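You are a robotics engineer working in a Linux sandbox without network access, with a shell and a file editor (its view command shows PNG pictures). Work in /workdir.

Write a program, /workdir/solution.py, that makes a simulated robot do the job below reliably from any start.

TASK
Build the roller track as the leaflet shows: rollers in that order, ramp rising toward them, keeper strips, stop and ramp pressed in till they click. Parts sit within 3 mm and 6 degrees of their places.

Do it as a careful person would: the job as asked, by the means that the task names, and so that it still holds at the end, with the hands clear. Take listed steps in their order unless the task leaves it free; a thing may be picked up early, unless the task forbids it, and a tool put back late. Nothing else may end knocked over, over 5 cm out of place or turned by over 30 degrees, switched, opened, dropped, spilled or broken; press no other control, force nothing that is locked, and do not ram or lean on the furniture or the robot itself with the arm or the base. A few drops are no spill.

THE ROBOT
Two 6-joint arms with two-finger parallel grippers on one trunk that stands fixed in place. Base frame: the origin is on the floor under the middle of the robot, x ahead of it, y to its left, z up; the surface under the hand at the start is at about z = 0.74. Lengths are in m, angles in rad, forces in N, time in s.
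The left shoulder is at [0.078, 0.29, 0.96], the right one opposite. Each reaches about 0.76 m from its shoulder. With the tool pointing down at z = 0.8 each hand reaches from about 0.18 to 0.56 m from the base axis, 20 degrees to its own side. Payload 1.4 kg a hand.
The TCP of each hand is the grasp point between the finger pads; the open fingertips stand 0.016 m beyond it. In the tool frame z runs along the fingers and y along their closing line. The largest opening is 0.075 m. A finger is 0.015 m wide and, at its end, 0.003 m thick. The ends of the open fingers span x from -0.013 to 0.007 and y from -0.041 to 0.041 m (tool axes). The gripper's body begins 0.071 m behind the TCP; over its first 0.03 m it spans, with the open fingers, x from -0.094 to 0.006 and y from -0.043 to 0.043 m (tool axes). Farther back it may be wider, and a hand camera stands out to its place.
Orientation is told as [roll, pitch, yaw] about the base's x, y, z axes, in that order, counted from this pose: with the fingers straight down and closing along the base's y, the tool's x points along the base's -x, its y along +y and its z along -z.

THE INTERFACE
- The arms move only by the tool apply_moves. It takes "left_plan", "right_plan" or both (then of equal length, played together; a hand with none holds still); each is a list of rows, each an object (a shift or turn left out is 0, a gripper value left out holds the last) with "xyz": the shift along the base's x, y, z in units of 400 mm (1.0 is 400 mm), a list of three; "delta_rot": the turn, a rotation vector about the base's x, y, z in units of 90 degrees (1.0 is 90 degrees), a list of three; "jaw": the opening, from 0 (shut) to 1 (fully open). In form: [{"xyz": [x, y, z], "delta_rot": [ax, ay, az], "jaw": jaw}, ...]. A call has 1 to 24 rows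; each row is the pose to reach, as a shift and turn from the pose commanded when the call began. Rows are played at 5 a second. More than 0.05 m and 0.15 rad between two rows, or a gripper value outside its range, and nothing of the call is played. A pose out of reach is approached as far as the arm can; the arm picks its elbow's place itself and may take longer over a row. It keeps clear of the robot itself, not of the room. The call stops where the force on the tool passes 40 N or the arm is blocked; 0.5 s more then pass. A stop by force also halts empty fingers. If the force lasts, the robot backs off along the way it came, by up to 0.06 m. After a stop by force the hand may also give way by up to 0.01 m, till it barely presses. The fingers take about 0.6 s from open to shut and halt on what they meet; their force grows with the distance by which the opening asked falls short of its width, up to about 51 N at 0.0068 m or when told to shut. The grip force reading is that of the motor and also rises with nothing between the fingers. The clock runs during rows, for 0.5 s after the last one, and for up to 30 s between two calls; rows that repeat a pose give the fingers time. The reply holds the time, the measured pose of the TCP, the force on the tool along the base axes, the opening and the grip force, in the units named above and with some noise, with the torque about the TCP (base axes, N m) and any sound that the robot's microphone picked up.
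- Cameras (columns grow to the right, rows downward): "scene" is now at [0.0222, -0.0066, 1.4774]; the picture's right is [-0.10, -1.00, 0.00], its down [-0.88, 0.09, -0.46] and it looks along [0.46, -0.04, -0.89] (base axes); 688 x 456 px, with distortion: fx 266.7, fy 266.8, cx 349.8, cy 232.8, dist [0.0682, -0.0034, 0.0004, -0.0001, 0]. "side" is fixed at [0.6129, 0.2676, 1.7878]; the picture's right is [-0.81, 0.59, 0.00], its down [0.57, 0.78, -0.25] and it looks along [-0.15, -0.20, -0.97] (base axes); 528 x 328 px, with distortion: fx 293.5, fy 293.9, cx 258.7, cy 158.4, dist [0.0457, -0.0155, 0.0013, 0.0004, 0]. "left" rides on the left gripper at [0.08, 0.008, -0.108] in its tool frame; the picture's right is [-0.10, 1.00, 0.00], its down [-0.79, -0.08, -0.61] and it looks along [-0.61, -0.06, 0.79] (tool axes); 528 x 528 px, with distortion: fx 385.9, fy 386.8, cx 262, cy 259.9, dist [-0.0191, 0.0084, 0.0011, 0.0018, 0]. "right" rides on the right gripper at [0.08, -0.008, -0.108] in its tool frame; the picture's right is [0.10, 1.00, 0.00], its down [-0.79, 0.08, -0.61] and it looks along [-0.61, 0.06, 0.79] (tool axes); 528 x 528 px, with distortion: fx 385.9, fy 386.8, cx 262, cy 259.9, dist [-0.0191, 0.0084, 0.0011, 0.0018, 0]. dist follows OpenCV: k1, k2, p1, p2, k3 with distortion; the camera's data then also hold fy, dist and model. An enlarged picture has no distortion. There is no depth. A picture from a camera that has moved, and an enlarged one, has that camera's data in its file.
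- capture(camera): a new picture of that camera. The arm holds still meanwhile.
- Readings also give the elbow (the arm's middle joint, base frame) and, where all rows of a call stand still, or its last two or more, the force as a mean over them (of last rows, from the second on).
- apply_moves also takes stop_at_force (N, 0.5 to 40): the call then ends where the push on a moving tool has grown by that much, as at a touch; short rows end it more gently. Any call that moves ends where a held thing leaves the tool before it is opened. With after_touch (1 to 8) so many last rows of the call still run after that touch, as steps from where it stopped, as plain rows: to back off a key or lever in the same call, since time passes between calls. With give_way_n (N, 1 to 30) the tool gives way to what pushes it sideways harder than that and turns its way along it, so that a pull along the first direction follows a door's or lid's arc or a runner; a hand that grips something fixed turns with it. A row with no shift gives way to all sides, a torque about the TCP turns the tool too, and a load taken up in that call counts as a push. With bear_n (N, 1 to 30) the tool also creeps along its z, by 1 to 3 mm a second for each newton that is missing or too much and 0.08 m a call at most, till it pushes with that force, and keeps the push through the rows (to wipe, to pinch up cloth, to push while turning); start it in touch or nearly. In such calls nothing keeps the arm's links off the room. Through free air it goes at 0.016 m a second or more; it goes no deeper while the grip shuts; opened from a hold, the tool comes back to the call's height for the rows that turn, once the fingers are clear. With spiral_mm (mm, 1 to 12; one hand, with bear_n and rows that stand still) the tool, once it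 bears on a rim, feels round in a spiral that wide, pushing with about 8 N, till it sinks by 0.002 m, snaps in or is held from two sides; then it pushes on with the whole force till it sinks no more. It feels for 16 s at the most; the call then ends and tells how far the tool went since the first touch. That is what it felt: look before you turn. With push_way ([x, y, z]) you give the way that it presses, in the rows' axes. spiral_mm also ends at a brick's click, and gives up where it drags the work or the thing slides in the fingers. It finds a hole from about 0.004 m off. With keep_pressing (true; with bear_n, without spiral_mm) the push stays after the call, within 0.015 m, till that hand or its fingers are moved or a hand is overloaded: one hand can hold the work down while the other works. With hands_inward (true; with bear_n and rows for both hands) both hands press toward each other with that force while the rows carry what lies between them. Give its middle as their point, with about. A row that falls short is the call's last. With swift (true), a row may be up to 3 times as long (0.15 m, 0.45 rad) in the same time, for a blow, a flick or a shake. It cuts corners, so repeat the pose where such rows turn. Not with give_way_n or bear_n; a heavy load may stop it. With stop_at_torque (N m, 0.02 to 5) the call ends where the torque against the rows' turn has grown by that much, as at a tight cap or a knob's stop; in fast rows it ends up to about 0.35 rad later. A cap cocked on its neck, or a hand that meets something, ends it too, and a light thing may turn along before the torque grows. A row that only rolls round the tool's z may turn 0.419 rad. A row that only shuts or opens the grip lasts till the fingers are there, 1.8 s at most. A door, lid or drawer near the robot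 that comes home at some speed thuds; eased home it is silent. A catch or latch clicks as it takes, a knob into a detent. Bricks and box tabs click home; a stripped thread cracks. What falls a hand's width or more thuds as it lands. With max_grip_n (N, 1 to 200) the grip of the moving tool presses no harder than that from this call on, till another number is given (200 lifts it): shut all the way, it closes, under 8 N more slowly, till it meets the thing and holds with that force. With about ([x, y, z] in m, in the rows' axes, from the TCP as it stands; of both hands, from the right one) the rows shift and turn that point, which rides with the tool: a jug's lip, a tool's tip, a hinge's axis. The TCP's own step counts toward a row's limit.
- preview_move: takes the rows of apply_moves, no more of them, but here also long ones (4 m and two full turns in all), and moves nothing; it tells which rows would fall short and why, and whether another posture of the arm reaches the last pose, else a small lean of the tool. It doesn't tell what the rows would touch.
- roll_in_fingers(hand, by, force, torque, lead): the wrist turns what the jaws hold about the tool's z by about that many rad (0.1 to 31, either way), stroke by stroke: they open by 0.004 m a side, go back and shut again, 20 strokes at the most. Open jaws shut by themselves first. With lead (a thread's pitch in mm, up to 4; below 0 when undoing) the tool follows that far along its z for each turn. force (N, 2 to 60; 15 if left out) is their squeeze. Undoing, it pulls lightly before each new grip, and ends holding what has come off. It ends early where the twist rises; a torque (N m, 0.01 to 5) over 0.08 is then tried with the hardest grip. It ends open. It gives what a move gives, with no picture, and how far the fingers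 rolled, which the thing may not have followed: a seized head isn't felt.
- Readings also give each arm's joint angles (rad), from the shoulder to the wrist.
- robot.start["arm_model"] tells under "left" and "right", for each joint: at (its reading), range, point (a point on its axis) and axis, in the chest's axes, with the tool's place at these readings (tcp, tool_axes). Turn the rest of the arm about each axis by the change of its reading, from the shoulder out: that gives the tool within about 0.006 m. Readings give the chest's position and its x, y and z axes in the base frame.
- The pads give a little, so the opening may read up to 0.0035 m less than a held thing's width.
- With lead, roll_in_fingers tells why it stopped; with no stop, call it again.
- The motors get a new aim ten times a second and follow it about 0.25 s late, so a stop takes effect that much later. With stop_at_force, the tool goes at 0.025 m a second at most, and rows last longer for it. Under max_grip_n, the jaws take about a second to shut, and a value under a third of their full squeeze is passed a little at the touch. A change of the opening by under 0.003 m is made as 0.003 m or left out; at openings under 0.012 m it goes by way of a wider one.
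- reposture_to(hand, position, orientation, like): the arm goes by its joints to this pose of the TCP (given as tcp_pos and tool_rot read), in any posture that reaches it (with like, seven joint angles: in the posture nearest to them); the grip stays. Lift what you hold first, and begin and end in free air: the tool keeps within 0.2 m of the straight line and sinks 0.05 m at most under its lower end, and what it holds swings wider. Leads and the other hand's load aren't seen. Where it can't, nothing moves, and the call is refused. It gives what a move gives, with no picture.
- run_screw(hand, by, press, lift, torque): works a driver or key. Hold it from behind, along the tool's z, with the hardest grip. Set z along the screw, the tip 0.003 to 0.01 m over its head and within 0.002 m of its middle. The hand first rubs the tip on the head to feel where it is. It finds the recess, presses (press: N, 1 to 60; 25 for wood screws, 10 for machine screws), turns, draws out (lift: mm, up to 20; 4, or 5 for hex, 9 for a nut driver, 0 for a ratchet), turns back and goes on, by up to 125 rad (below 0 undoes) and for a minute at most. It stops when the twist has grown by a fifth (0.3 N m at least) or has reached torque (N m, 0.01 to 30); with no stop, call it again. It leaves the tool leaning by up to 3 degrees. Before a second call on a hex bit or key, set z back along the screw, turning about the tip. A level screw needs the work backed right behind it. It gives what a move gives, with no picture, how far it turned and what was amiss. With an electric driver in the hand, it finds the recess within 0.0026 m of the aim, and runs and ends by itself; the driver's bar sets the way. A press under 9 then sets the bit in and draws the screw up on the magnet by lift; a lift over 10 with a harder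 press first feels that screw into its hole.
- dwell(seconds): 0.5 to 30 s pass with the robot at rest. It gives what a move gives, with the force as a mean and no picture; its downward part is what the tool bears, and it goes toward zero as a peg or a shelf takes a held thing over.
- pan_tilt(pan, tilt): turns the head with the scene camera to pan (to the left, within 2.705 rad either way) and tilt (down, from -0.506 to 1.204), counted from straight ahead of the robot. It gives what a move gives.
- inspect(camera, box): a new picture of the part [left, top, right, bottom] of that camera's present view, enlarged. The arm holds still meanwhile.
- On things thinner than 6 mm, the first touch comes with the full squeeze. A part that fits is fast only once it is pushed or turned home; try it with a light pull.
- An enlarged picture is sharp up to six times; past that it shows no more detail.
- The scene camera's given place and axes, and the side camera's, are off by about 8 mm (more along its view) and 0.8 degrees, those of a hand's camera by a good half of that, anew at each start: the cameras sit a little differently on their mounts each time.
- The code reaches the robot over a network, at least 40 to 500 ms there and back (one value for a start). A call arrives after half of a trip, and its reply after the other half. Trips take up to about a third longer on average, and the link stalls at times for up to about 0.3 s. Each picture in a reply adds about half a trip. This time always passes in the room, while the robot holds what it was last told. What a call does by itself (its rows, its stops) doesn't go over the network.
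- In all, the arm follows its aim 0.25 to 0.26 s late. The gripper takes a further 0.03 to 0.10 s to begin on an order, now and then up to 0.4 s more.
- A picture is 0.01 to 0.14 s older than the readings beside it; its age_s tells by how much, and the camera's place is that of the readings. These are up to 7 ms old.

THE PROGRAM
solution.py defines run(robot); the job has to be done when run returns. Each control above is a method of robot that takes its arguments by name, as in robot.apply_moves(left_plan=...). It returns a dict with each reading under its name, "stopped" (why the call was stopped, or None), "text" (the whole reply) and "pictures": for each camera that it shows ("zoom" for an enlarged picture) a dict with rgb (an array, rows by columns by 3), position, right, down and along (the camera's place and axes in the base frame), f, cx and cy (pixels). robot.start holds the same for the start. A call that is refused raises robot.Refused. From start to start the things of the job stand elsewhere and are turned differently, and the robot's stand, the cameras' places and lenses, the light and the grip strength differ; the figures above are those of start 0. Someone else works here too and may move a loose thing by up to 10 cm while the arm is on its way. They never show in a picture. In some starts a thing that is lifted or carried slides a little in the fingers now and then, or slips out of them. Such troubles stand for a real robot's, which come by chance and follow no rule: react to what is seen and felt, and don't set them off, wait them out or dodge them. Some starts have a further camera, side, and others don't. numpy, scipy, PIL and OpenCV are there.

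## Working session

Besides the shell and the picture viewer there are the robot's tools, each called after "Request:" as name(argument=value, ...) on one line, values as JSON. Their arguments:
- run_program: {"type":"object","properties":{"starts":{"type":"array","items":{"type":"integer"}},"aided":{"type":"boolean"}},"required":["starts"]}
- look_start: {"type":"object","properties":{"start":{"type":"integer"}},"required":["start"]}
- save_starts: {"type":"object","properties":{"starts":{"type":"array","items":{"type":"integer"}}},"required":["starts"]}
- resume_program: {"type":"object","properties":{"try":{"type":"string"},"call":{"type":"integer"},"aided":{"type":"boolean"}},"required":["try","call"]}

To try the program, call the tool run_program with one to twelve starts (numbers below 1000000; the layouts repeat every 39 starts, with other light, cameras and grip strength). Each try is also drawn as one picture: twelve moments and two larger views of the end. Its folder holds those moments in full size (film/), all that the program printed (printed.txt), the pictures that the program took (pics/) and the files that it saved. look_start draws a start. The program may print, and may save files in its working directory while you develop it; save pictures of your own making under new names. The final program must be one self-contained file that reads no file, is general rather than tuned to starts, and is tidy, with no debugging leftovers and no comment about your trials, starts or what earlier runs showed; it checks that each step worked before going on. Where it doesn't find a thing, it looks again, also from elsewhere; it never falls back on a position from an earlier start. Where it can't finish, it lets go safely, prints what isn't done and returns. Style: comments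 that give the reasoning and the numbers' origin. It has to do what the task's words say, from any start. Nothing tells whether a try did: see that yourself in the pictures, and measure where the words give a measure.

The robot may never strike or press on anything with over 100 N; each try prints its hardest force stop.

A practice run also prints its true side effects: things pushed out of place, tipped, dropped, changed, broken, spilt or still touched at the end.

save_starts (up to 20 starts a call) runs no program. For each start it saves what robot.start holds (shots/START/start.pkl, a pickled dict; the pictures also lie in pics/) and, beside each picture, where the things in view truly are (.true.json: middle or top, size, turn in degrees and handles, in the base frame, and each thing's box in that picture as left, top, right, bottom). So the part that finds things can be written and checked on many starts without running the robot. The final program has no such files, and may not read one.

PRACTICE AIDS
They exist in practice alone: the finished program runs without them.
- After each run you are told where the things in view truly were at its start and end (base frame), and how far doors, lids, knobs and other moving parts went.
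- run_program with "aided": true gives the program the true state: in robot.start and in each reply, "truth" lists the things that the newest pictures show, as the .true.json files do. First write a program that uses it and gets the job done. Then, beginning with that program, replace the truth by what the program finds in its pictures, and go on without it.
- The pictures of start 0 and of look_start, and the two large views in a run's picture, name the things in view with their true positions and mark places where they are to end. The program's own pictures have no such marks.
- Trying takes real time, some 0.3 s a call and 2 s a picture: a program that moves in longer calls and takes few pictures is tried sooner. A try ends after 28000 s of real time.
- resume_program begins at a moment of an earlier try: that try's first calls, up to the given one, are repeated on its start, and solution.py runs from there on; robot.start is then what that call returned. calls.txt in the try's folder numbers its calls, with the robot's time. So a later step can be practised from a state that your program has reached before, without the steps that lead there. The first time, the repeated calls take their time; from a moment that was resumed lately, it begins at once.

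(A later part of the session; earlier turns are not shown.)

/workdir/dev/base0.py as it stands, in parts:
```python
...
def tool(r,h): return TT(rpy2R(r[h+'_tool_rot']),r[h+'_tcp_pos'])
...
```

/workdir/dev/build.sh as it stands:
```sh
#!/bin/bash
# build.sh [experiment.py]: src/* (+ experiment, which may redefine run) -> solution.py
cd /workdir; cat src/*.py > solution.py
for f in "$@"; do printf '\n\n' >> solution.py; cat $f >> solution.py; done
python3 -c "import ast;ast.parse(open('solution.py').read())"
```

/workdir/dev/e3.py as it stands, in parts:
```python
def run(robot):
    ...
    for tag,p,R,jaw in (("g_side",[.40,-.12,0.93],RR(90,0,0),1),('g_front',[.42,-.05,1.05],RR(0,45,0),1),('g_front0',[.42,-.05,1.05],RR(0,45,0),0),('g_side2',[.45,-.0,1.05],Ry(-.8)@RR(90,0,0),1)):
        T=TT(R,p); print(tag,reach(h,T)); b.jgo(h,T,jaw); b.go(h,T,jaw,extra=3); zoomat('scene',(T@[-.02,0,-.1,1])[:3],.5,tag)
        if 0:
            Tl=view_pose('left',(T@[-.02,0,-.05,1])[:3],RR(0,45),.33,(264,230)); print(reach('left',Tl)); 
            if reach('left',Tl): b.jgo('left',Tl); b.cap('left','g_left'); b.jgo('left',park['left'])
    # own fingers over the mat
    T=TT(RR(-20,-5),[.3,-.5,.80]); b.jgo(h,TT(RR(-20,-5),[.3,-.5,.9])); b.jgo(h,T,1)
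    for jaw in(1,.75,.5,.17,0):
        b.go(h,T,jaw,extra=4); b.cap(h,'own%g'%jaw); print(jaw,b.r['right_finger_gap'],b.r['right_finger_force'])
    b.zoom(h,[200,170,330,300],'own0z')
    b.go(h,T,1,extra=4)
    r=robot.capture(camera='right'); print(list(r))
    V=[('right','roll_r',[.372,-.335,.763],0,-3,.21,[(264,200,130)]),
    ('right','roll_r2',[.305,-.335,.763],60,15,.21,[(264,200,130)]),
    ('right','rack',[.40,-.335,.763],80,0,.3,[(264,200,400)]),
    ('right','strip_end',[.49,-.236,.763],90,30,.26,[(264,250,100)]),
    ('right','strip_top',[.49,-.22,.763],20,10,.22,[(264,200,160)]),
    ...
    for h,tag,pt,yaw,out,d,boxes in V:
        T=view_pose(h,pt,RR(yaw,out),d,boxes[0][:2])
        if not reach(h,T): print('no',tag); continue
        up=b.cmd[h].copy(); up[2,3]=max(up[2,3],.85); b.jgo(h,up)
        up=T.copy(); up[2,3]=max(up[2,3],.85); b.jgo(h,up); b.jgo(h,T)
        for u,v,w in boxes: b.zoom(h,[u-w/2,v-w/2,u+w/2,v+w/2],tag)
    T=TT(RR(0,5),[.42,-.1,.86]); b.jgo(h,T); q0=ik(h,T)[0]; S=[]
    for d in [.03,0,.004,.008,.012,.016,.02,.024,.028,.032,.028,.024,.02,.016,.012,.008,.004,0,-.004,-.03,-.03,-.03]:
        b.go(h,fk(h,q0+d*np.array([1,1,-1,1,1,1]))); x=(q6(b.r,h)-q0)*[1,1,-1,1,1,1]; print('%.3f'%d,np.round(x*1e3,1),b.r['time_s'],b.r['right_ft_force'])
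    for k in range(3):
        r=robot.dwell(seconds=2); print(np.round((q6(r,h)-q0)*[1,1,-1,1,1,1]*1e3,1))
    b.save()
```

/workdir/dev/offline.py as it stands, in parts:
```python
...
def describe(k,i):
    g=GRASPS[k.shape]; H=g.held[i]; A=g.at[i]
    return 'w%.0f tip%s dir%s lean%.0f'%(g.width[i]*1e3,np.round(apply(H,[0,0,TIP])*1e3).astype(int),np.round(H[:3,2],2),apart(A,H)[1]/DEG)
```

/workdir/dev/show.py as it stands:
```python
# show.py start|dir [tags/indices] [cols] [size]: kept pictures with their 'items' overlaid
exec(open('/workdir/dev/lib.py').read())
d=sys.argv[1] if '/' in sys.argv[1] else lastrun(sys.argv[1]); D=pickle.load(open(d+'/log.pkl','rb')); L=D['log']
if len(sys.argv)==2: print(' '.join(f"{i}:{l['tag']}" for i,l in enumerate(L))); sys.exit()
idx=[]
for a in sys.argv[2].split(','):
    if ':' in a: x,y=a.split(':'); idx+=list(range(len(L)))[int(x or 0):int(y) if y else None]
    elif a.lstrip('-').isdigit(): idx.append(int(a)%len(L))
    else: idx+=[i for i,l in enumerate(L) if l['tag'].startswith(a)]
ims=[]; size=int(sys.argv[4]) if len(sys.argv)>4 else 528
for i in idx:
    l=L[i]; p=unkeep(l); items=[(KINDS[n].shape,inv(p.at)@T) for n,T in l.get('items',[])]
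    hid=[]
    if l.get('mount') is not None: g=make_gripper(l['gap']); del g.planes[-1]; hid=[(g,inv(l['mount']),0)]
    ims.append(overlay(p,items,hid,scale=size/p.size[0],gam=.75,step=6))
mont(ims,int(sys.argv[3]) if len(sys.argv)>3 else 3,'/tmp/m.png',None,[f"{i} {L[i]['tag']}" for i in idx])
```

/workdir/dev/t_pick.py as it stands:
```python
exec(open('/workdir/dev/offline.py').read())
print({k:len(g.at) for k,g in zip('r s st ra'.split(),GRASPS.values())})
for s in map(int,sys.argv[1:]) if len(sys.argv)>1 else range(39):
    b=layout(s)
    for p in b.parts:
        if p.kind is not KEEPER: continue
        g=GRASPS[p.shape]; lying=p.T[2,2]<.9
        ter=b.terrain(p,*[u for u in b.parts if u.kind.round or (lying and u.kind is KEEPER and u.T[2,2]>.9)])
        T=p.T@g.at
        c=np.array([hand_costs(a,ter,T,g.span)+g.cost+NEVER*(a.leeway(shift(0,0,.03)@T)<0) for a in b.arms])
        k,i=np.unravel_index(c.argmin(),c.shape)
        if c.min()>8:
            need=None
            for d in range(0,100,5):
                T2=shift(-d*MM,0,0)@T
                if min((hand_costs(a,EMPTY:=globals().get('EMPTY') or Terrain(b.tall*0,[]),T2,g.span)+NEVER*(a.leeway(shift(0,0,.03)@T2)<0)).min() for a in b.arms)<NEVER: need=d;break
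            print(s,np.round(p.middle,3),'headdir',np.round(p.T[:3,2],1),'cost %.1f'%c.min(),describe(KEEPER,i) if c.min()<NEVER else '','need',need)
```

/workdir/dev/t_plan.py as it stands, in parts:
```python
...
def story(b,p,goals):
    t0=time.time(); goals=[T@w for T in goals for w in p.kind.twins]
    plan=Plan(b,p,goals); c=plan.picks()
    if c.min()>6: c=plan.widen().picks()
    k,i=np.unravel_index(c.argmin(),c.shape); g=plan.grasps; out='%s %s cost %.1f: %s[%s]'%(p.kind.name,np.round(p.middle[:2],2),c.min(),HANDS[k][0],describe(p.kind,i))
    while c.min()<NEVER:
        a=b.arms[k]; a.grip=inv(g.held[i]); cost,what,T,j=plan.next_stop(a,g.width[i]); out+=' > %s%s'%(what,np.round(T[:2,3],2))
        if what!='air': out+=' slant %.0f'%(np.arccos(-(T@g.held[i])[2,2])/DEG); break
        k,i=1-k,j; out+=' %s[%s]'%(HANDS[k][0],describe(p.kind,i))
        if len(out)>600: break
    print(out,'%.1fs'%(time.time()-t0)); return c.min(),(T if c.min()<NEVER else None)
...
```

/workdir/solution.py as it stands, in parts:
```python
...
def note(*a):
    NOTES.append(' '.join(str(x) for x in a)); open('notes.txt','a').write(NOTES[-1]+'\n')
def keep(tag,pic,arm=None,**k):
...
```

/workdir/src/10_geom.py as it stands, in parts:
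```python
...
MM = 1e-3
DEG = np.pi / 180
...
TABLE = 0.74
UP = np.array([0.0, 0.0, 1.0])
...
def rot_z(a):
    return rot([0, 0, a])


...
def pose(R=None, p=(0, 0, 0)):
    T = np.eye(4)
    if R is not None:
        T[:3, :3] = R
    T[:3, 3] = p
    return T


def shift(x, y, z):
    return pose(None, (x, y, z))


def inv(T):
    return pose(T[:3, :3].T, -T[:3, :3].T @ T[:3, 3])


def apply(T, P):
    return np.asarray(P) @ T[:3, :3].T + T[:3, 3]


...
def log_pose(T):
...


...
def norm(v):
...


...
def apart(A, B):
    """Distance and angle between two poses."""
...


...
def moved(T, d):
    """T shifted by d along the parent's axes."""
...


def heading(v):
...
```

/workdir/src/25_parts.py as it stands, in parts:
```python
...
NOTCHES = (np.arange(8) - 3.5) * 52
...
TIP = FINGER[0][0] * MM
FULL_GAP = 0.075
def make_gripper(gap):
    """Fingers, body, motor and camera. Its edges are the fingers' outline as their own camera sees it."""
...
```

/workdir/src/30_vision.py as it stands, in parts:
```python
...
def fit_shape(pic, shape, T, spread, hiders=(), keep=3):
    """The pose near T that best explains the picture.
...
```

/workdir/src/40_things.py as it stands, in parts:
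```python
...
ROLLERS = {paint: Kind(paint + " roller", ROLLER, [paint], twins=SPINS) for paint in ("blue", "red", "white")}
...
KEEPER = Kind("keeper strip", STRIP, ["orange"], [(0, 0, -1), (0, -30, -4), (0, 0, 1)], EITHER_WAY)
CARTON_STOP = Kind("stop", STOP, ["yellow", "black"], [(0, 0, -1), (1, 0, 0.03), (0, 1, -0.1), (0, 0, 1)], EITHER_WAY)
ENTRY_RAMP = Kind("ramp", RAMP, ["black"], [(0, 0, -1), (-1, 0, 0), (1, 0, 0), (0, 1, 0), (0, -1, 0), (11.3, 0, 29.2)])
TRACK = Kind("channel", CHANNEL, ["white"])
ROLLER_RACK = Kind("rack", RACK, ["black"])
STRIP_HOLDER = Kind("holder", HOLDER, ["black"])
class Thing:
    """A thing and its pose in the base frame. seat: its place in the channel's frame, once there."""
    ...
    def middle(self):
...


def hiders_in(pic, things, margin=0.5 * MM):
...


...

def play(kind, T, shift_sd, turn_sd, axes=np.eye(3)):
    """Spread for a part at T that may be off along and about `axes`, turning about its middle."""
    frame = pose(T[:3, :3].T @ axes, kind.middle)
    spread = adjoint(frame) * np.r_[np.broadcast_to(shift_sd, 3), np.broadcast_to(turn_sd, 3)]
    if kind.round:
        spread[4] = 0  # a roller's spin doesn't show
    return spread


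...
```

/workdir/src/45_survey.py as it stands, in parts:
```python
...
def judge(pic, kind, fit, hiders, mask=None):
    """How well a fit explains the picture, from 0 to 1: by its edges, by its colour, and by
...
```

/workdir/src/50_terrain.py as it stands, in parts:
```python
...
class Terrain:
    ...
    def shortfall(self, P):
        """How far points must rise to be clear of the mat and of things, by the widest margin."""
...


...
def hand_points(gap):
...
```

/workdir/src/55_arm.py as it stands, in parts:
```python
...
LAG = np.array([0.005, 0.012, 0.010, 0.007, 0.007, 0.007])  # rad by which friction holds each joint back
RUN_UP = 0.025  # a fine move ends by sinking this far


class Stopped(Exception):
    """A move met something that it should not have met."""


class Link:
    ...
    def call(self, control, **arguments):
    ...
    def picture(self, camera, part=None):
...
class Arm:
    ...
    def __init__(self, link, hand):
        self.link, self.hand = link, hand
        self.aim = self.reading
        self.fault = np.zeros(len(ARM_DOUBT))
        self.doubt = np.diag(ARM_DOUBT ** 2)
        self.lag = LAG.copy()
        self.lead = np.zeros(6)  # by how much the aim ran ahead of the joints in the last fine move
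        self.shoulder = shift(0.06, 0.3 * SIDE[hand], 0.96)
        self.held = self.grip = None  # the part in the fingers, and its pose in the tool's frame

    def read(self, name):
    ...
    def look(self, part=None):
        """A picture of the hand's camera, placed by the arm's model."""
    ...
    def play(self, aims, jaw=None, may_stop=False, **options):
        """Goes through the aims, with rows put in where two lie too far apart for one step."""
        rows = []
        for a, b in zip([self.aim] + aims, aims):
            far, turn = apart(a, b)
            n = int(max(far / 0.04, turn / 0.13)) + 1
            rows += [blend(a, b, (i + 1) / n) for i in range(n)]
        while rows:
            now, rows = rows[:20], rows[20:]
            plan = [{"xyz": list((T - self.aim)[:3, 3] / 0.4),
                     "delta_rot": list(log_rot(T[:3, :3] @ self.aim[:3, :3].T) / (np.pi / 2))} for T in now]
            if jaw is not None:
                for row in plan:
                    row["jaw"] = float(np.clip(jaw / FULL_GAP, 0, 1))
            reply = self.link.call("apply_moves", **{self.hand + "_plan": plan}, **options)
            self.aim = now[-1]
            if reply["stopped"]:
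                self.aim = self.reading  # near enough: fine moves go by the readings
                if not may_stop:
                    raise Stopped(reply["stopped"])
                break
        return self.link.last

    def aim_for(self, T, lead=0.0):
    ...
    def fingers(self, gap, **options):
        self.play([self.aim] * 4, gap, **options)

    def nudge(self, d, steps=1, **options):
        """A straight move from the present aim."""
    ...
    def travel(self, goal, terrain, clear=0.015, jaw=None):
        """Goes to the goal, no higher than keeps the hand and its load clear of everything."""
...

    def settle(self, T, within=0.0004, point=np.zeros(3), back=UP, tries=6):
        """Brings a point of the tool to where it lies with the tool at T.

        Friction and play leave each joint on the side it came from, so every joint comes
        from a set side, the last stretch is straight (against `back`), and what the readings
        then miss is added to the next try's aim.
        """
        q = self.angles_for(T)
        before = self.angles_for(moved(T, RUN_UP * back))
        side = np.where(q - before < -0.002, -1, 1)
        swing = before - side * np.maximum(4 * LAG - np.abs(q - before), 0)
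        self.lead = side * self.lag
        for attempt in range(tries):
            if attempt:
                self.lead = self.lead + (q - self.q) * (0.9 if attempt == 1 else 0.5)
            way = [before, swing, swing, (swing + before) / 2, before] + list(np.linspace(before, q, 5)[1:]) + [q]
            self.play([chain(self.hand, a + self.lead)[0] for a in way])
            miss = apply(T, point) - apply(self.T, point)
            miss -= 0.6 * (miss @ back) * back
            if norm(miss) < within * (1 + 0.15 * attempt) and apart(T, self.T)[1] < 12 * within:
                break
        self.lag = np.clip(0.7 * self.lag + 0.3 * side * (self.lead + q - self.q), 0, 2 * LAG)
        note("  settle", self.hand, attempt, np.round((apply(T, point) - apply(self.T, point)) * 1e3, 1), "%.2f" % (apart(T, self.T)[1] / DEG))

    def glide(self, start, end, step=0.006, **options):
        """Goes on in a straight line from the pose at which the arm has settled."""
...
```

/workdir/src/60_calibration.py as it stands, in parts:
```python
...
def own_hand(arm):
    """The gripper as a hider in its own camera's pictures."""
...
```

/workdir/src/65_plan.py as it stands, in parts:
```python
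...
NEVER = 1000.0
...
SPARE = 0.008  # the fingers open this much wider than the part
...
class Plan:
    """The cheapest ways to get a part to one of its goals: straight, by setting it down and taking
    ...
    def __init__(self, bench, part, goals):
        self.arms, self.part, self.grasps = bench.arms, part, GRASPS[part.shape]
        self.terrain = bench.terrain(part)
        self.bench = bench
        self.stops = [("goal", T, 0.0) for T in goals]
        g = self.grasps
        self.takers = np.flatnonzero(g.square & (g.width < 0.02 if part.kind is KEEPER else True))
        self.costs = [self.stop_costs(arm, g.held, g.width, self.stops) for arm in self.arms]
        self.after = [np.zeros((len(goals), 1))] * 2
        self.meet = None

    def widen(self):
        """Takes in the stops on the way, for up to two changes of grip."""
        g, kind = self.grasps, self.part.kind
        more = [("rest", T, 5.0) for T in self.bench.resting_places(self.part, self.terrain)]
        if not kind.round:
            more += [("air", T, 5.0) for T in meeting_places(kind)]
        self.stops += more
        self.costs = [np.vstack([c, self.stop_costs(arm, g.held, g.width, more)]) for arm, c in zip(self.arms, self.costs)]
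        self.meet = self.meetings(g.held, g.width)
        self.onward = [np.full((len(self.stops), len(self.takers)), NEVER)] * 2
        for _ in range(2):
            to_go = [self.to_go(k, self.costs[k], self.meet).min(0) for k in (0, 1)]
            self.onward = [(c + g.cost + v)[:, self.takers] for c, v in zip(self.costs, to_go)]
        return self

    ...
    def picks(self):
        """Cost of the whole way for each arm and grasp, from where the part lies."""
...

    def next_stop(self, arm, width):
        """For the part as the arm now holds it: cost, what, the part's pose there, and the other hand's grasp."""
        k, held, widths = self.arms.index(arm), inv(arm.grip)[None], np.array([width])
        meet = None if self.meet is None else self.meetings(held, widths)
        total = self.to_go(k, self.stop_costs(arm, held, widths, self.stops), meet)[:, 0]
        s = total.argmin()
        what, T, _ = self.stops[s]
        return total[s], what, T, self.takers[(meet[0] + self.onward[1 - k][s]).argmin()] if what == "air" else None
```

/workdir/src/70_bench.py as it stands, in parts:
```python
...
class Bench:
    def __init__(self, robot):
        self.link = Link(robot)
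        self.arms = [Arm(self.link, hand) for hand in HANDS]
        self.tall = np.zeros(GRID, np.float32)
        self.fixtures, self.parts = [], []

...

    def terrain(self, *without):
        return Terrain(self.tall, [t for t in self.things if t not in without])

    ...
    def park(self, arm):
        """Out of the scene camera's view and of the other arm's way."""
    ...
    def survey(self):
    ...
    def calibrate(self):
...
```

```bash
cd /workdir; python3 - <<'E'
def sub(f,a,b,n=1):
    s=open(f).read(); assert a in s,(f,a); open(f,'w').write(s.replace(a,b) if n==0 else s.replace(a,b,n))
f='src/55_arm.py'
sub(f,'''class Stopped(Exception):
    """A move met something that it should not have met."""
''','''ROUND_TIP = np.array([[0.02, 0, TIP], [-0.02, 0, TIP], [0, 0.02, TIP], [0, -0.02, TIP]])


class Trouble(Exception):
    """A step didn't go as planned."""
''')
sub(f,"RUN_UP = 0.025  # a fine move ends by sinking this far\n\n\n","RUN_UP = 0.025  # a fine move ends by sinking this far\n")
sub(f,"raise Stopped(","raise Trouble(",0)
sub(f,"self.play([self.aim] * 4, gap, **options)","self.play([self.aim] * 2, gap, **options)")
sub(f,'''    def settle(self, T, within=0.0004, point=np.zeros(3), back=UP, tries=6):
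        """Brings a point of the tool to where it lies with the tool at T.
''','''    def miss(self, T, points, back=UP):
        """How far the worst of these points of the tool is off; along `back` it matters less."""
        miss = apply(T, points) - apply(self.T, points)
        return float(np.linalg.norm(miss - 0.6 * np.outer(miss @ back, back), axis=1).max())

    def settle(self, T, within=0.0006, points=ROUND_TIP, back=UP, tries=6):
        """Brings these points of the tool to where they lie with the tool at T.
''')
sub(f,'''            miss = apply(T, point) - apply(self.T, point)
            miss -= 0.6 * (miss @ back) * back
            if norm(miss) < within * (1 + 0.15 * attempt) and apart(T, self.T)[1] < 12 * within:
''','''            if self.miss(T, points, back) < within * (1 + 0.15 * attempt):
''')
sub(f,"np.round((apply(T, point) - apply(self.T, point)) * 1e3, 1), ","np.round((T - self.T)[:3, 3] * 1e3, 1), ")
f='src/40_things.py'
sub(f,'''def play(kind, T, shift_sd, turn_sd, axes=np.eye(3)):
    """Spread for a part at T that may be off along and about `axes`, turning about its middle."""
    frame = pose(T[:3, :3].T @ axes, kind.middle)
''','''def play(kind, T, shift_sd, turn_sd, axes=np.eye(3), pivot=None):
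    """Spread for a part at T that may be off along and about `axes`, turning about its middle or the pivot."""
    frame = pose(T[:3, :3].T @ axes, kind.middle if pivot is None else apply(inv(T), pivot))
''')
f='src/70_bench.py'
sub(f,'''    def terrain(self''','''    def other(self, arm):
        return self.arms[1 - self.arms.index(arm)]

    def terrain(self''')
E
cat > src/75_sight.py <<'E'


# ---------------------------------------------------------------- close looks with a hand's camera

def other_stances(part):
    """The other ways to lie that would cover about the same patch of mat."""
    kind, T = part.kind, part.T
    level = T[:3, np.argmin(np.abs(T[2, :3]))]
    frame = pose(rot_z(heading(level)), part.middle)
    P = apply(inv(frame) @ T, part.shape.hull)
    found = [T]
    for rest in kind.rests:
        for quarter in range(4):
            R = pose(rot_z(quarter * np.pi / 2)) @ rest
            S = frame @ shift(*(P.min(0) + P.max(0))[:2] / 2, P[:, 2].min()) @ R
            alike = np.abs(np.ptp(apply(R, part.shape.hull), axis=0) - np.ptp(P, axis=0))[:2].max() < 0.013
            if alike and all(apart(S, other @ twin)[1] > 30 * DEG for other in found for twin in kind.twins):
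                found.append(S)
    return [] if kind.round else found[1:]


class Sight:
    """A picture of a hand's camera, and what can be measured in it."""

    def __init__(self, bench, arm):
        self.bench, self.arm, self.pic = bench, arm, arm.look()
        self.tool = arm.T
        other = bench.other(arm)
        self.hands = [own_hand(arm), (make_gripper(other.gap), inv(self.pic.at) @ other.T, 3 * MM)]

    def hiders(self, thing):
        things = self.bench.things + [self.arm.held] * (self.arm.held is not None)
        return self.hands + hiders_in(self.pic, [t for t in things if t is not thing])

    def fit(self, thing, T, spread):
        """The thing's pose near T, and how well that explains the picture."""
        hiders = self.hiders(thing)
        fit = fit_shape(self.pic, thing.shape, inv(self.pic.at) @ T, spread, hiders)
        score = fit.share if thing.kind is TRACK else judge(self.pic, thing.kind, fit, hiders)
        return self.pic.at @ fit.T, score * min(1.0, fit.seen / 150)

    def loose(self, part):
        """Sets a lying part's pose right; tells whether it was found."""
        fits = []
        for k, T in enumerate([part.T] + other_stances(part)):
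            T, score = self.fit(part, T, play(part.kind, T, [0.003, 0.003, 0.0012], np.array([2, 2, 3]) * DEG))
            fits.append((score - 0.04 * (k > 0), T))
        score, T = max(fits, key=lambda f: f[0])
        note(" loose", part.kind.name, np.round([f[0] for f in fits], 2), mmdeg(T @ inv(part.T) @ pose(None, part.middle))[3:], np.round((apply(T, part.kind.middle) - part.middle) * 1e3, 1))
        keep("loose", self.pic, self.arm, items=[(part.kind.name, T)])
        if score > 0.35:
            part.T = T
        return score > 0.35

    def held(self):
        """Measures how the part sits in the fingers. It can slide and swing between the pads, not leave their plane."""
        arm, part, best = self.arm, self.arm.held, (0.0, None)
        T = self.tool @ arm.grip
        for slid in (1, 3):
            spread = play(part.kind, T, np.array([1.5 * slid, 0.4, 1.5 * slid]) * MM, np.array([1.2, 3 * slid, 1.2]) * DEG,
                          self.tool[:3, :3], apply(self.tool, [0, 0, 0.01]))
            seen, score = self.fit(part, T, spread)
            best = max(best, (score - 0.02 * slid, seen), key=lambda f: f[0])
            if score > 0.6:
                break
        note(" held", "%.2f" % best[0], "gap %.1f" % (arm.gap * 1e3), best[1] is not None and mmdeg(shift(0, 0, -0.01) @ inv(self.tool) @ best[1] @ inv(arm.grip) @ shift(0, 0, 0.01)))
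        keep("held", self.pic, self.arm, items=[(part.kind.name, best[1] if best[1] is not None else T)])
        if best[0] > 0.3:
            arm.grip = inv(self.tool) @ best[1]
        part.T = self.tool @ arm.grip
        return best[0] > 0.3

    def channel(self, seat):
        """Where a seat in the channel lies as this arm sees it, or None; the channel's pose follows."""
        channel = self.bench.channel
        T = channel.T
        spread = play(TRACK, T, [0.002, 0.002, 0.001], np.array([0.3, 0.3, 0.5]) * DEG, pivot=(T @ seat)[:3, 3])
        T, score = self.fit(channel, T, spread)
        note(" channel", "%.2f" % score, mmdeg(inv(channel.T @ shift(*seat[:3, 3])) @ T @ shift(*seat[:3, 3])))
        LOG[-1].setdefault("items", []).append(("channel", T))
        if score < 0.5:
            return None
        R, p = rot_z(heading(T[:3, 0])), (T @ seat)[:3, 3]
        self.bench.move_channel(pose(R, [*(p - R @ seat[:3, 3])[:2], TABLE]))
        return T @ seat
E
cat > src/80_work.py <<'E'


# ---------------------------------------------------------------- taking, passing and putting parts

def clear_of(terrain, T, points):
    """The tool's pose straight above T in which these points of it are clear of everything."""
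    return moved(T, UP * max(0.0, terrain.shortfall(apply(T, points))))


class Handler:
    def __init__(self, bench):
        self.bench, self.arms = bench, bench.arms

    def close_on(self, arm, part, grasps, i):
        arm.fingers(0.0)
        note(" gap %.1f of %.1f force %.0f" % (arm.gap * 1e3, grasps.width[i] * 1e3, arm.read("finger_force")))
        # The pads give by up to 3.5 mm.
        if not grasps.width[i] - 0.005 < arm.gap < grasps.span[i] + 0.003:
            raise Trouble(f"the fingers missed the {part.kind.name}")
        arm.held, arm.grip, arm.width = part, inv(grasps.held[i]), grasps.width[i]

    def check_hold(self, arm):
        sight = Sight(self.bench, arm)
        if arm.gap < arm.width - 0.005 or not sight.held():
            raise Trouble(f"the {arm.held.kind.name} slipped")
        return sight

    def pick(self, plan):
        bench, part, g = self.bench, plan.part, plan.grasps
        chosen = None
        for _ in range(4):
            costs = plan.picks()
            if costs.min() >= NEVER:
                raise Trouble(f"no way to take the {part.kind.name}")
            if chosen and costs[chosen] < costs.min() + 0.8 and apart(part.T @ g.at[i], T)[1] < 20 * DEG:
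                break
            k, i = chosen = np.unravel_index(costs.argmin(), costs.shape)
            arm, T = self.arms[k], part.T @ g.at[i]
            note("pick", part.kind.name, arm.hand, "cost %.1f" % costs.min(), describe(part.kind, i))
            bench.park(bench.other(arm))
            hover = moved(clear_of(bench.terrain(), T, hand_points(FULL_GAP)), 0.012 * UP)
            arm.travel(moved(hover, RUN_UP * UP), bench.terrain(), jaw=FULL_GAP)
            arm.settle(hover, tries=1)
            if not Sight(bench, arm).loose(part):
                raise Trouble(f"the {part.kind.name} is not where it was")
        T, gap = part.T @ g.at[i], min(g.span[i] + SPARE, FULL_GAP)
        start = clear_of(bench.terrain(), T, hand_points(gap))
        arm.fingers(gap)
        arm.settle(start)
        arm.glide(start, T)
        note(" down", np.round((arm.T - T)[:3, 3] * 1e3, 1))
        if apart(arm.T, T)[0] > 0.004:
            raise Trouble(f"the fingers met something beside the {part.kind.name}")
        self.close_on(arm, part, g, i)
        arm.nudge(0.045 * UP, 5)
        self.check_hold(arm)
        return arm

    def hand_over(self, giver, T, grasps, i):
        bench, part, taker = self.bench, giver.held, self.bench.other(giver)
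        terrain = bench.terrain()
        giver.travel(T @ inv(giver.grip), terrain)
        giver.settle(T @ inv(giver.grip), tries=1)
        self.check_hold(giver)
        at = part.T @ grasps.at[i]
        back = -at[:3, 2]
        taker.travel(moved(at, 0.12 * back), terrain, jaw=min(grasps.width[i] + 3 * SPARE, FULL_GAP))
        taker.settle(moved(at, 0.04 * back), back=back, tries=1)
        if not Sight(bench, taker).loose(part):
            raise Trouble(f"the {part.kind.name} doesn't show to the other hand")
        at = part.T @ grasps.at[i]
        start = moved(at, 0.022 * back)
        taker.settle(start, back=back)
        taker.glide(start, at)
        note(" in", np.round((taker.T - at)[:3, 3] * 1e3, 1))
        self.close_on(taker, part, grasps, i)
        giver.fingers(min(giver.width + 2 * SPARE, FULL_GAP))
        giver.held = None
        giver.nudge(-0.1 * giver.T[:3, 2], 6)
        bench.park(giver)
        self.check_hold(taker)
        return taker

    def line_up(self, arm, goal, seat):
        """Holds the part just above its goal, by a picture that shows both; gives the tool's pose there and at the goal."""
        bench, part = self.bench, arm.held
        terrain = bench.terrain()
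        foot = part.shape.hull[apply(goal, part.shape.hull)[:, 2] < apply(goal, part.kind.middle)[2]]
        T = goal @ inv(arm.grip)
        lift = clear_of(terrain, T, np.vstack([hand_points(arm.gap), apply(arm.grip, part.kind.skin)]))[:3, 3] - T[:3, 3]
        arm.travel(moved(T, lift + RUN_UP * UP), terrain)
        for attempt in range(5):
            arm.settle(moved(T, lift), 0.0004, apply(arm.grip, foot), tries=2 if attempt == 0 else 5)
            sight = self.check_hold(arm)
            if seat is not None:
                goal = sight.channel(seat)
                if goal is None:
                    raise Trouble("the channel is not where it was")
            T = goal @ inv(arm.grip)
            note(" off", mmdeg(inv(pose(bench.channel.T[:3, :3])) @ inv(shift(*(goal[:3, 3] + lift))) @ part.T @ pose(goal[:3, :3].T @ bench.channel.T[:3, :3])))
            if arm.miss(moved(T, lift), apply(arm.grip, foot)) < (0.0005 if seat is not None else 0.002) * (1 + 0.2 * attempt):
                break
        return moved(T, lift), T

    def let_go(self, arm, spare=SPARE):
        part = arm.held
        part.T = arm.T @ arm.grip
        arm.fingers(arm.width + spare)
        arm.held = None
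        arm.nudge(0.04 * UP, 4)

    def put(self, arm, goal, seat):
        part = arm.held
        start, T = self.line_up(arm, goal, seat)
        arm.glide(start, moved(T, -0.001 * UP), 0.004)
        note(" down", np.round((arm.T - T)[:3, 3] * 1e3, 1), arm.read("ft_force"), self.bench.link.last["text"].count("click"))
        if "put" in HOOK:
            HOOK["put"](self, arm, start, T)
        self.let_go(arm, SPARE * 0.6)
        part.T = goal if seat is None else self.bench.channel.T @ seat
        keep("put", arm.look(), arm, items=[(part.kind.name, part.T)])

    def move(self, part, seats):
        """Takes a part a stage toward one of the seats; gives the seat if it got there."""
        bench = self.bench
        plan = Plan(bench, part, [bench.channel.T @ seat @ twin for seat in seats for twin in part.kind.twins])
        if plan.picks().min() > 6:
            plan.widen()
        arm = self.pick(plan)
        while True:
            cost, what, T, i = plan.next_stop(arm)
            if cost >= NEVER and not plan.wide:
                plan.widen()
                continue
            note("next", what, "cost %.1f" % cost, np.round(T[:3, 3], 3), describe(part.kind, i) if i is not None else "")
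            if cost >= NEVER:
                raise Trouble(f"no way on for the {part.kind.name}")
            if what != "air":
                break
            arm = self.hand_over(arm, T, plan.grasps, i)
        if part.kind.round or what == "goal":
            seat = inv(bench.channel.T) @ T
            self.put(arm, T, seat)
            if part.kind.round:
                part.T = bench.channel.T @ shift(*seat[:3, 3])
            if what == "goal":
                part.seat = inv(bench.channel.T) @ part.T
        else:
            self.put(arm, T, None)
E
python3 - <<'E'
def sub(f,a,b,n=1):
    s=open(f).read(); assert a in s,(f,a); open(f,'w').write(s.replace(a,b) if n==0 else s.replace(a,b,n))
f='/workdir/src/65_plan.py'
sub(f,"def next_stop(self, arm, width):","def next_stop(self, arm):")
sub(f,"np.array([width])","np.array([arm.width])")
sub(f,"        self.after = [np.zeros((len(goals), 1))] * 2\n        self.meet = None\n","        self.meet, self.wide = None, False\n")
sub(f,"        self.stops += more\n","        self.stops, self.wide = self.stops + more, True\n")
sub('/workdir/src/55_arm.py',"        self.held = self.grip = None  # the part in the fingers, and its pose in the tool's frame","        self.held = self.grip = self.width = None  # the part in the fingers, its pose in the tool's frame, its width")
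sub('/workdir/src/70_bench.py','''    def other(self''','''    def move_channel(self, T):
        self.channel.T = T
        for part in self.parts:
            if part.seat is not None:
                part.T = T @ part.seat

    def other(self''')
sub('/workdir/dev/t_plan.py',"cost,what,T,j=plan.next_stop(a,g.width[i])","a.width=g.width[i]; cost,what,T,j=plan.next_stop(a)")
E
cat > dev/dbg.py <<'E'
import pickle,traceback
np.set_printoptions(precision=4,suppress=True,linewidth=200)
LOG=[]; NOTES=[]; HOOK={}; CNT=[None]
KINDS={k.name:k for k in list(ROLLERS.values())+[KEEPER,CARTON_STOP,ENTRY_RAMP,TRACK,ROLLER_RACK,STRIP_HOLDER]}
def note(*a):
    NOTES.append(' '.join(str(x) for x in a)); open('notes.txt','a').write(NOTES[-1]+'\n')
def keep(tag,pic,arm=None,**k):
    if tag not in('cal',): note('   #%d'%len(LOG),tag,'call',CNT[0] and CNT[0].n)
    LOG.append(dict(tag=tag,rgb=cv2.imencode('.png',pic.rgb)[1],f=pic.f,c=pic.c,dist=pic.dist,told=pic.told,at=pic.at,q=getattr(pic,'q',None),camera=pic.camera,gap=arm and arm.gap,mount=arm and arm.mount,**k))
def dump(**k): pickle.dump(dict(log=LOG,**k),open('log.pkl','wb'))
def mmdeg(T): return np.round(log_pose(T)*([1e3]*3+[1/DEG]*3),1)
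def describe(k,i):
    g=GRASPS[k.shape]; H=g.held[i]; A=g.at[i]
    return 'w%.0f tip%s dir%s lean%.0f'%(g.width[i]*1e3,np.round(apply(H,[0,0,TIP])*1e3).astype(int),np.round(H[:3,2],2),apart(A,H)[1]/DEG)
class Counter:
    def __init__(s,robot,n=0): s.r=robot; s.n=n; s.start=robot.start; s.Refused=robot.Refused; s.truth=None; CNT[0]=s
    def __getattr__(s,name):
        def f(**k):
            s.n+=1; r=getattr(s.r,name)(**k); s.truth=r.get('truth',s.truth)
            extra=[l for l in r.get('text','').split('\n') if name not in('capture','inspect') and not l.startswith(('time_s','left_','right_','chest','head ')) and l.strip()]
            extra=[l for l in extra if not l.startswith(('Played','truth'))]
            if extra: note('   >>',s.n,name,' | '.join(extra)[:300])
            return r
        return f
def checkpoint(b,tag):
    b.link.call('dwell',seconds=0.5); n=CNT[0].n
    pk=lambda t:(t.kind.name,t.T,t.score,{k:v for k,v in t.__dict__.items() if k not in('kind','shape','T','score')})
    S=dict(n=n,arms=[dict({k:v for k,v in a.__dict__.items() if k not in('link','held')},held=b.parts.index(a.held) if a.held else None) for a in b.arms],
           fixtures=[pk(t) for t in b.fixtures],parts=[pk(t) for t in b.parts],rest={k:v for k,v in b.__dict__.items() if k not in('link','arms','fixtures','parts')})
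    import gzip; pickle.dump(S,gzip.open('cp_%s.pkl'%tag,'wb',1)); note('CHECKPOINT',tag,'call',n,'t',b.link.last['time_s'])
def restore(robot,f):
    import gzip; S=pickle.load(gzip.open(f,'rb')); b=Bench(Counter(robot,S['n'])); b.__dict__.update(S['rest'])
    def un(t): x=Thing(KINDS[t[0]],t[1],t[2]); x.__dict__.update(t[3]); return x
    b.fixtures=[un(t) for t in S['fixtures']]; b.parts=[un(t) for t in S['parts']]
    for a,d in zip(b.arms,S['arms']): a.__dict__.update(d); a.held=None if d['held'] is None else b.parts[d['held']]
    return b
def truth(name,near=None):
    T=[t for t in CNT[0].truth or [] if name in t['name']]
    if near is not None and T: T=[min(T,key=lambda t:norm(np.subtract(t['centre'],near)))]
    return [(t['centre'],t['yaw'],t['tilt']) for t in T]
E
cat > dev/x_1.py <<'E'
def run(robot):
    b=Bench(Counter(robot)); t0=time.time()
    try:
        keep('view',b.survey()); b.calibrate(); checkpoint(b,'cal'); h=Handler(b)
        for name,k in (('blue',7),('red',1),('red',4)):
            p=[p for p in b.parts if p.kind is ROLLERS[name] and p.seat is None][0]
            while p.seat is None: h.move(p,[shift(NOTCHES[k]*MM,0,.025)])
            note('TRUTH',truth('roller',p.middle),truth('channel'),np.round(p.middle,4))
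        checkpoint(b,'three')
    except Exception: note(traceback.format_exc()); print('failed')
    finally: print('time',b.link.last['time_s'],time.time()-t0); dump()
E
dev/build.sh dev/dbg.py dev/x_1.py
```

```text
(no output)
```

Request:
run_program(starts=[0], aided=true)

```text
start 0: the program ran to its end; ended at 518 s after 237 calls; force stops 0; side effects: none; picture: runs/012_start0/film.png
truly, at the start (base frame, m): track channel middle [0.367, 0.03, 0.756], turned -92.0 degrees; plain roller middle [0.306, 0.335, 0.763], turned 0.0 degrees; brake roller middle [0.372, -0.335, 0.763], turned 0.0 degrees; plain roller middle [0.437, 0.335, 0.763], turned 0.0 degrees; plain roller middle [0.504, 0.335, 0.763], turned 0.0 degrees; brake roller middle [0.503, -0.335, 0.763], turned 0.0 degrees; plain roller middle [0.437, -0.335, 0.763], turned 0.0 degrees; plain roller middle [0.305, -0.335, 0.763], turned 0.0 degrees; entry roller middle [0.371, 0.335, 0.763], turned 0.0 degrees; keeper strip middle [0.635, 0.174, 0.745], turned 91.0 degrees; keeper strip middle [0.486, 0.136, 0.763], turned 73.0 degrees; keeper strip middle [0.49, -0.135, 0.763], turned -90.0 degrees; keeper strip middle [0.603, -0.068, 0.745], turned 101.0 degrees; carton stop middle [0.251, -0.124, 0.751], turned -154.0 degrees; entry ramp middle [0.257, 0.185, 0.755], turned -75.0 degrees
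truly, at the end (base frame, m): track channel middle [0.367, 0.03, 0.756], turned -92.0 degrees; plain roller middle [0.306, 0.335, 0.763], turned 0.0 degrees; brake roller middle [0.372, 0.16, 0.765], turned 88.0 degrees; plain roller middle [0.437, 0.335, 0.763], turned 0.0 degrees; plain roller middle [0.504, 0.335, 0.763], turned 0.0 degrees; brake roller middle [0.366, 0.004, 0.765], turned 88.0 degrees; plain roller middle [0.437, -0.335, 0.763], turned 0.0 degrees; plain roller middle [0.305, -0.335, 0.763], turned 0.0 degrees; entry roller middle [0.361, -0.151, 0.765], turned -92.0 degrees; keeper strip middle [0.635, 0.174, 0.745], turned 91.0 degrees; keeper strip middle [0.486, 0.136, 0.763], turned 73.0 degrees; keeper strip middle [0.49, -0.135, 0.763], turned -90.0 degrees; keeper strip middle [0.603, -0.068, 0.745], turned 101.0 degrees; carton stop middle [0.251, -0.124, 0.751], turned -154.0 degrees; entry ramp middle [0.257, 0.185, 0.755], turned -75.0 degrees
time 518.1 261.3829445838928
```

```bash
cd /workdir; grep -v "^[0-9]* (np\|^  settle.* 0 " runs/012_start0/notes.txt | cut -c1-200 | tail -75; python3 dev/show.py 0 -15: 5 380
```

```text
   >> 193 apply_moves right joints allow a turn about the tool's z of: [2.618, -1.396]
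 held 0.56 gap 38.9 [-0.1  0.1  0.2  0.1 -0.  -0.1]
   #36 held call 194
 channel 0.81 [ 0.1  0.   0.9  0.   0.4 -0.1]
 off [-0.2  0.2  0.5  0.1 -0.3  0.1]
   >> 195 apply_moves right joints allow a turn about the tool's z of: [2.618, -1.396]
 down [0.8 2.2 7.1] [1.3 0.5 0.1] 0
   >> 196 apply_moves right joints allow a turn about the tool's z of: [2.618, -1.396]
   >> 197 apply_moves right joints allow a turn about the tool's z of: [2.618, -1.396]
   #37 put call 198
TRUTH [([0.371, 0.16, 0.765], 88.0, 11)] [([0.367, 0.03, 0.756], -92.0, 0)] [0.3729 0.1655 0.765 ]
pick red roller right cost 0.5 w40 tip[ 0  0 10] dir[ 0.  0. -1.] lean0
   >> 199 apply_moves right joints allow a turn about the tool's z of: [2.618, -1.396]
   >> 200 apply_moves right joints allow a turn about the tool's z of: [2.094, -1.92]
   >> 201 apply_moves right joints allow a turn about the tool's z of: [2.094, -1.92]
   >> 202 apply_moves right joints allow a turn about the tool's z of: [2.094, -1.92]
 loose red roller [0.67] [0.4 0.  0.3] [ 0.7  0.1 -0.3]
   #38 loose call 203
   >> 204 apply_moves right joints allow a turn about the tool's z of: [2.094, -1.92]
   >> 205 apply_moves right joints allow a turn about the tool's z of: [2.094, -1.92]
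   >> 206 apply_moves right joints allow a turn about the tool's z of: [2.094, -1.92]
   >> 207 apply_moves right joints allow a turn about the tool's z of: [2.094, -1.92]
  settle right 2 [-0.1  0.4  0.9] 0.11
   >> 208 apply_moves right joints allow a turn about the tool's z of: [2.094, -1.92]
 down [-0.3  0.1 -0.7]
   >> 209 apply_moves right joints allow a turn about the tool's z of: [2.094, -1.92]
 gap 39.2 of 40.0 force 52
   >> 210 apply_moves right joints allow a turn about the tool's z of: [2.094, -1.92]
 held 0.77 gap 39.2 [-0.9  0.1 -0.5 -0.   0.  -0.1]
   #39 held call 211
next goal cost 0.5 [0.368 0.01  0.765] 
   >> 212 apply_moves right joints allow a turn about the tool's z of: [2.094, -1.92]
   >> 213 apply_moves right joints allow a turn about the tool's z of: [2.793, -1.396]
   >> 214 apply_moves right joints allow a turn about the tool's z of: [2.793, -1.396]
   >> 215 apply_moves right joints allow a turn about the tool's z of: [2.793, -1.396]
  settle right 1 [ 0.3  0.3 -0.1] 0.24
 held 0.67 gap 39.2 [-0.5 -0.   0.7 -0.1  0.   0.1]
   #40 held call 216
 channel 0.80 [-0.2  0.9  0.2  0.1  0.1  0.1]
 off [ 0.  -1.3 -0.8 -0.4 -0.1 -0. ]
   >> 217 apply_moves right joints allow a turn about the tool's z of: [2.793, -1.396]
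   >> 218 apply_moves right joints allow a turn about the tool's z of: [2.793, -1.396]
   >> 219 apply_moves right joints allow a turn about the tool's z of: [2.793, -1.396]
   >> 220 apply_moves right joints allow a turn about the tool's z of: [2.793, -1.396]
   >> 221 apply_moves right joints allow a turn about the tool's z of: [2.793, -1.396]
  settle right 4 [-0.5  0.6  0.9] 0.19
 held 0.62 gap 39.2 [-0.  -0.   0.1  0.1 -0.   0. ]
   #41 held call 222
 channel 0.79 [-0.1  0.   0.2  0.1  0.1  0. ]
 off [ 0.7  0.5 -0.9 -0.  -0.1  0. ]
   >> 223 apply_moves right joints allow a turn about the tool's z of: [2.793, -1.396]
   >> 224 apply_moves right joints allow a turn about the tool's z of: [2.793, -1.396]
   >> 225 apply_moves right joints allow a turn about the tool's z of: [2.793, -1.396]
   >> 226 apply_moves right joints allow a turn about the tool's z of: [2.793, -1.396]
   >> 227 apply_moves right joints allow a turn about the tool's z of: [2.793, -1.396]
  settle right 4 [0.9 0.6 1.7] 0.49
 held 0.68 gap 39.2 [ 0.1  0.  -0.1 -0.  -0.  -0.1]
   #42 held call 228
 channel 0.78 [ 0.2 -0.2 -0.1  0.1  0.   0. ]
 off [ 0.7 -0.9 -1.4 -0.3 -0.4 -0. ]
   >> 229 apply_moves right joints allow a turn about the tool's z of: [2.793, -1.396]
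   >> 230 apply_moves right joints allow a turn about the tool's z of: [2.793, -1.396]
   >> 231 apply_moves right joints allow a turn about the tool's z of: [2.793, -1.396]
  settle right 2 [ 0.2 -0.4 -0.4] 0.18
 held 0.66 gap 39.2 [-0.   0.   0.   0.3 -0.   0.2]
   #43 held call 232
 channel 0.77 [-0.2  0.1  0.1  0.1  0.1 -0.1]
 off [-0.2 -0.2  0.2  0.5 -0.  -0.1]
   >> 233 apply_moves right joints allow a turn about the tool's z of: [2.793, -1.396]
 down [-0.5  0.4 -0.4] [-0.8  0.   0.7] 0
   >> 234 apply_moves right joints allow a turn about the tool's z of: [2.793, -1.396]
   >> 235 apply_moves right joints allow a turn about the tool's z of: [2.793, -1.396]
   #44 put call 236
TRUTH [([0.366, 0.004, 0.765], 88.0, 11)] [([0.367, 0.03, 0.756], -92.0, 0)] [0.3691 0.0098 0.765 ]
CHECKPOINT three call 237 t 518.1
```

View /tmp/m.png

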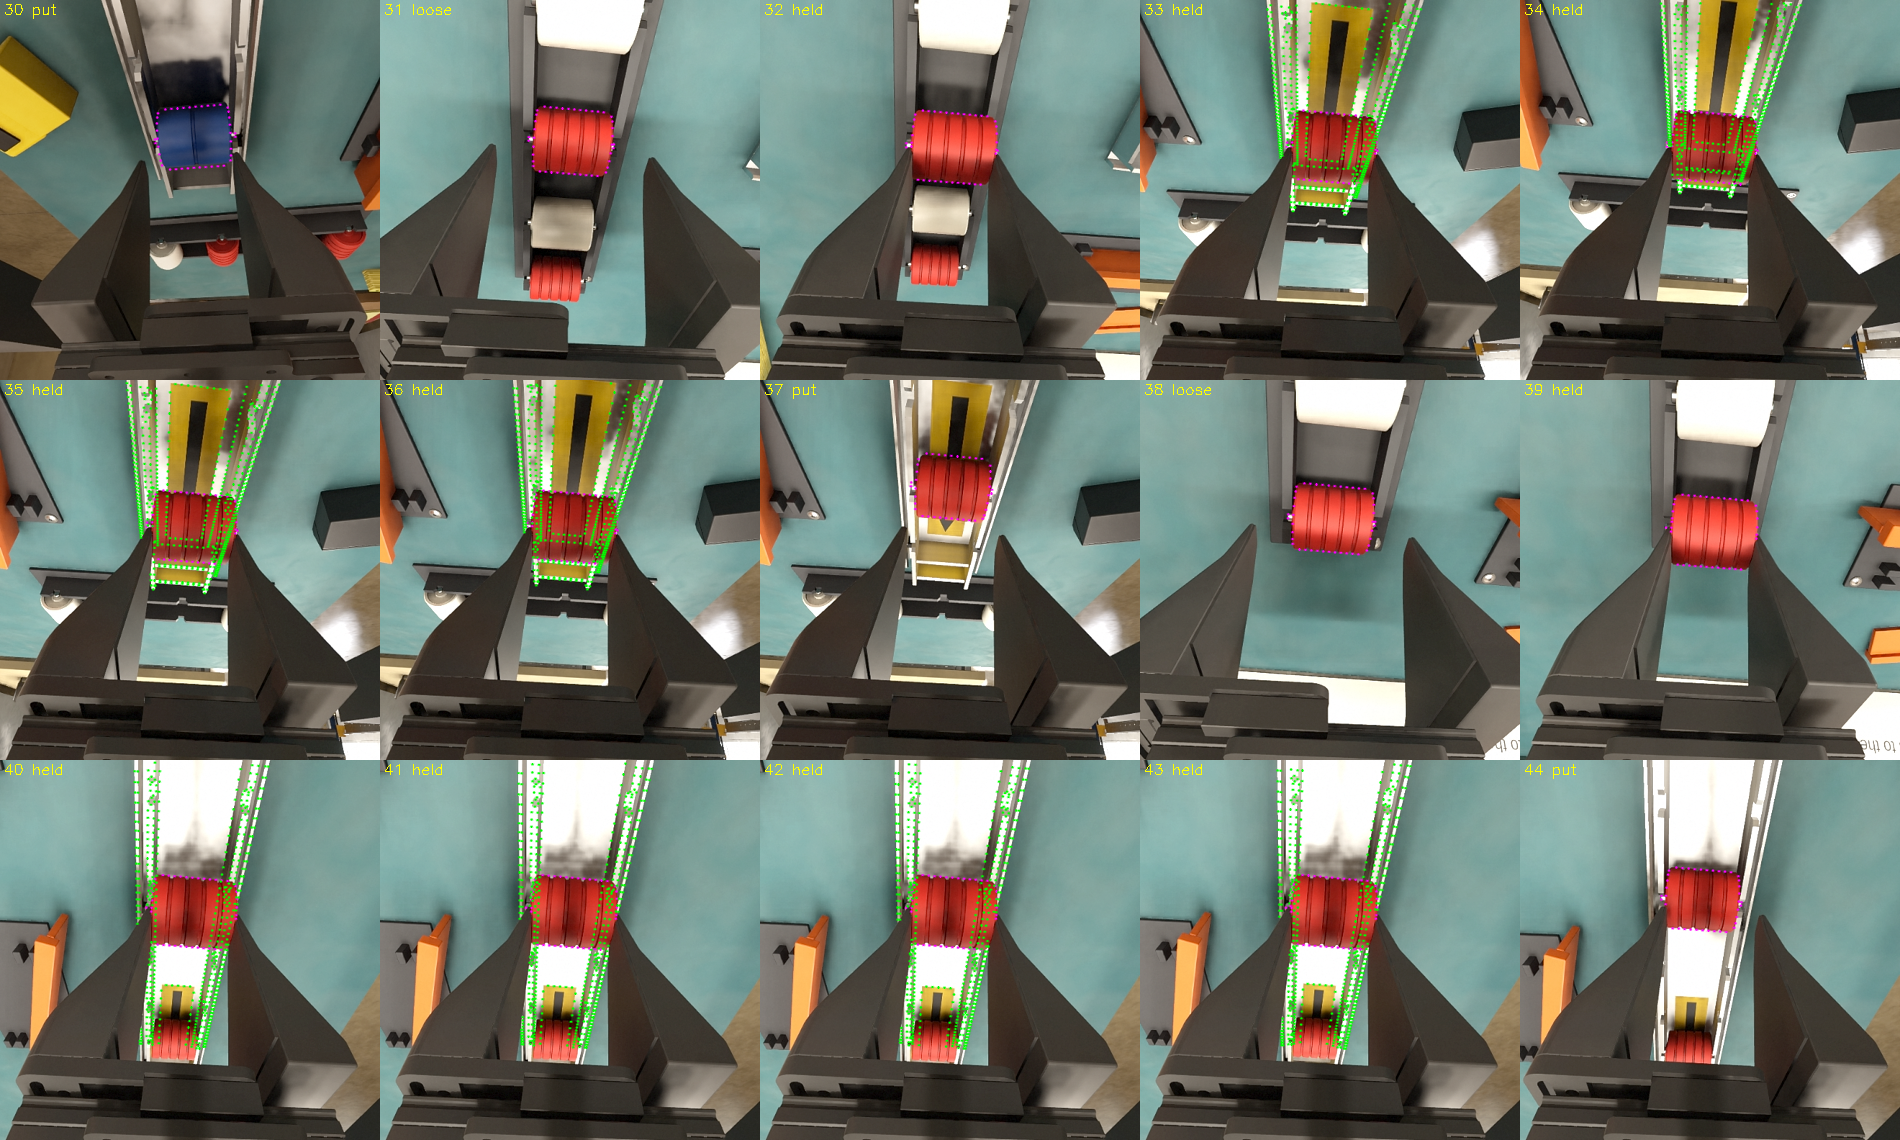

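```bash
cd /workdir; sed -i "s/if not l.startswith(('Played','truth'))\]/if not l.startswith(('Played','truth')) and 'joints allow' not in l]/" dev/dbg.py
cat > dev/x_2.py <<'E'
def press(h,arm,start,T):
    if arm.held.kind.round: return
    for d in (3,6,10,15,20,25,30,40,50,60,70):
        r=arm.play([arm.aim_for(moved(T,-d*MM*UP),arm.lead)]*2,may_stop=True)
        note('  press',d,np.round((arm.T-T)[:3,3]*1e3,1),mmdeg(inv(T)@arm.T)[3:],arm.read('ft_force'),arm.read('torque'),truth('strip',arm.held.middle))
        if 'click' in r['text'] or r['stopped']: break
    keep('pressed',arm.look(),arm,items=[(arm.held.kind.name,T@arm.grip)])
    arm.play([arm.aim_for(arm.T)]*2)
HOOK['put']=press
def run(robot):
    b=restore(robot,'/workdir/runs/012_start0/cp_three.pkl'); t0=time.time()
    try:
        h=Handler(b); free=[0,2,3,5,6]
        for k in free:
            S=shift(NOTCHES[k]*MM,0,.025); y=(b.channel.T@S)[1,3]
            p=min([p for p in b.parts if p.kind is ROLLERS['white'] and p.seat is None],key=lambda p:abs(p.middle[1]-y))
            while p.seat is None: h.move(p,[S])
            note('TRUTH',truth('roller',p.middle),truth('channel'),np.round(p.middle,4))
        checkpoint(b,'rollers')
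        seats=[shift(x*MM,y*MM,3*MM) for x in(-103,103) for y in(-28,28)]
        for p in [p for p in b.parts if p.kind is KEEPER and p.T[2,2]>.9]:
            h.move(p,[S for S in seats if all(u.seat is None or norm((u.seat-S)[:3,3])>.01 for u in b.parts)])
            note('TRUTH',truth('strip',p.middle),truth('channel'),np.round(p.middle,4))
        checkpoint(b,'two')
    except Exception: note(traceback.format_exc()); print('failed')
    finally: print('time',b.link.last['time_s'],time.time()-t0); dump()
E
dev/build.sh dev/dbg.py dev/x_2.py
```

```text
(no output)
```

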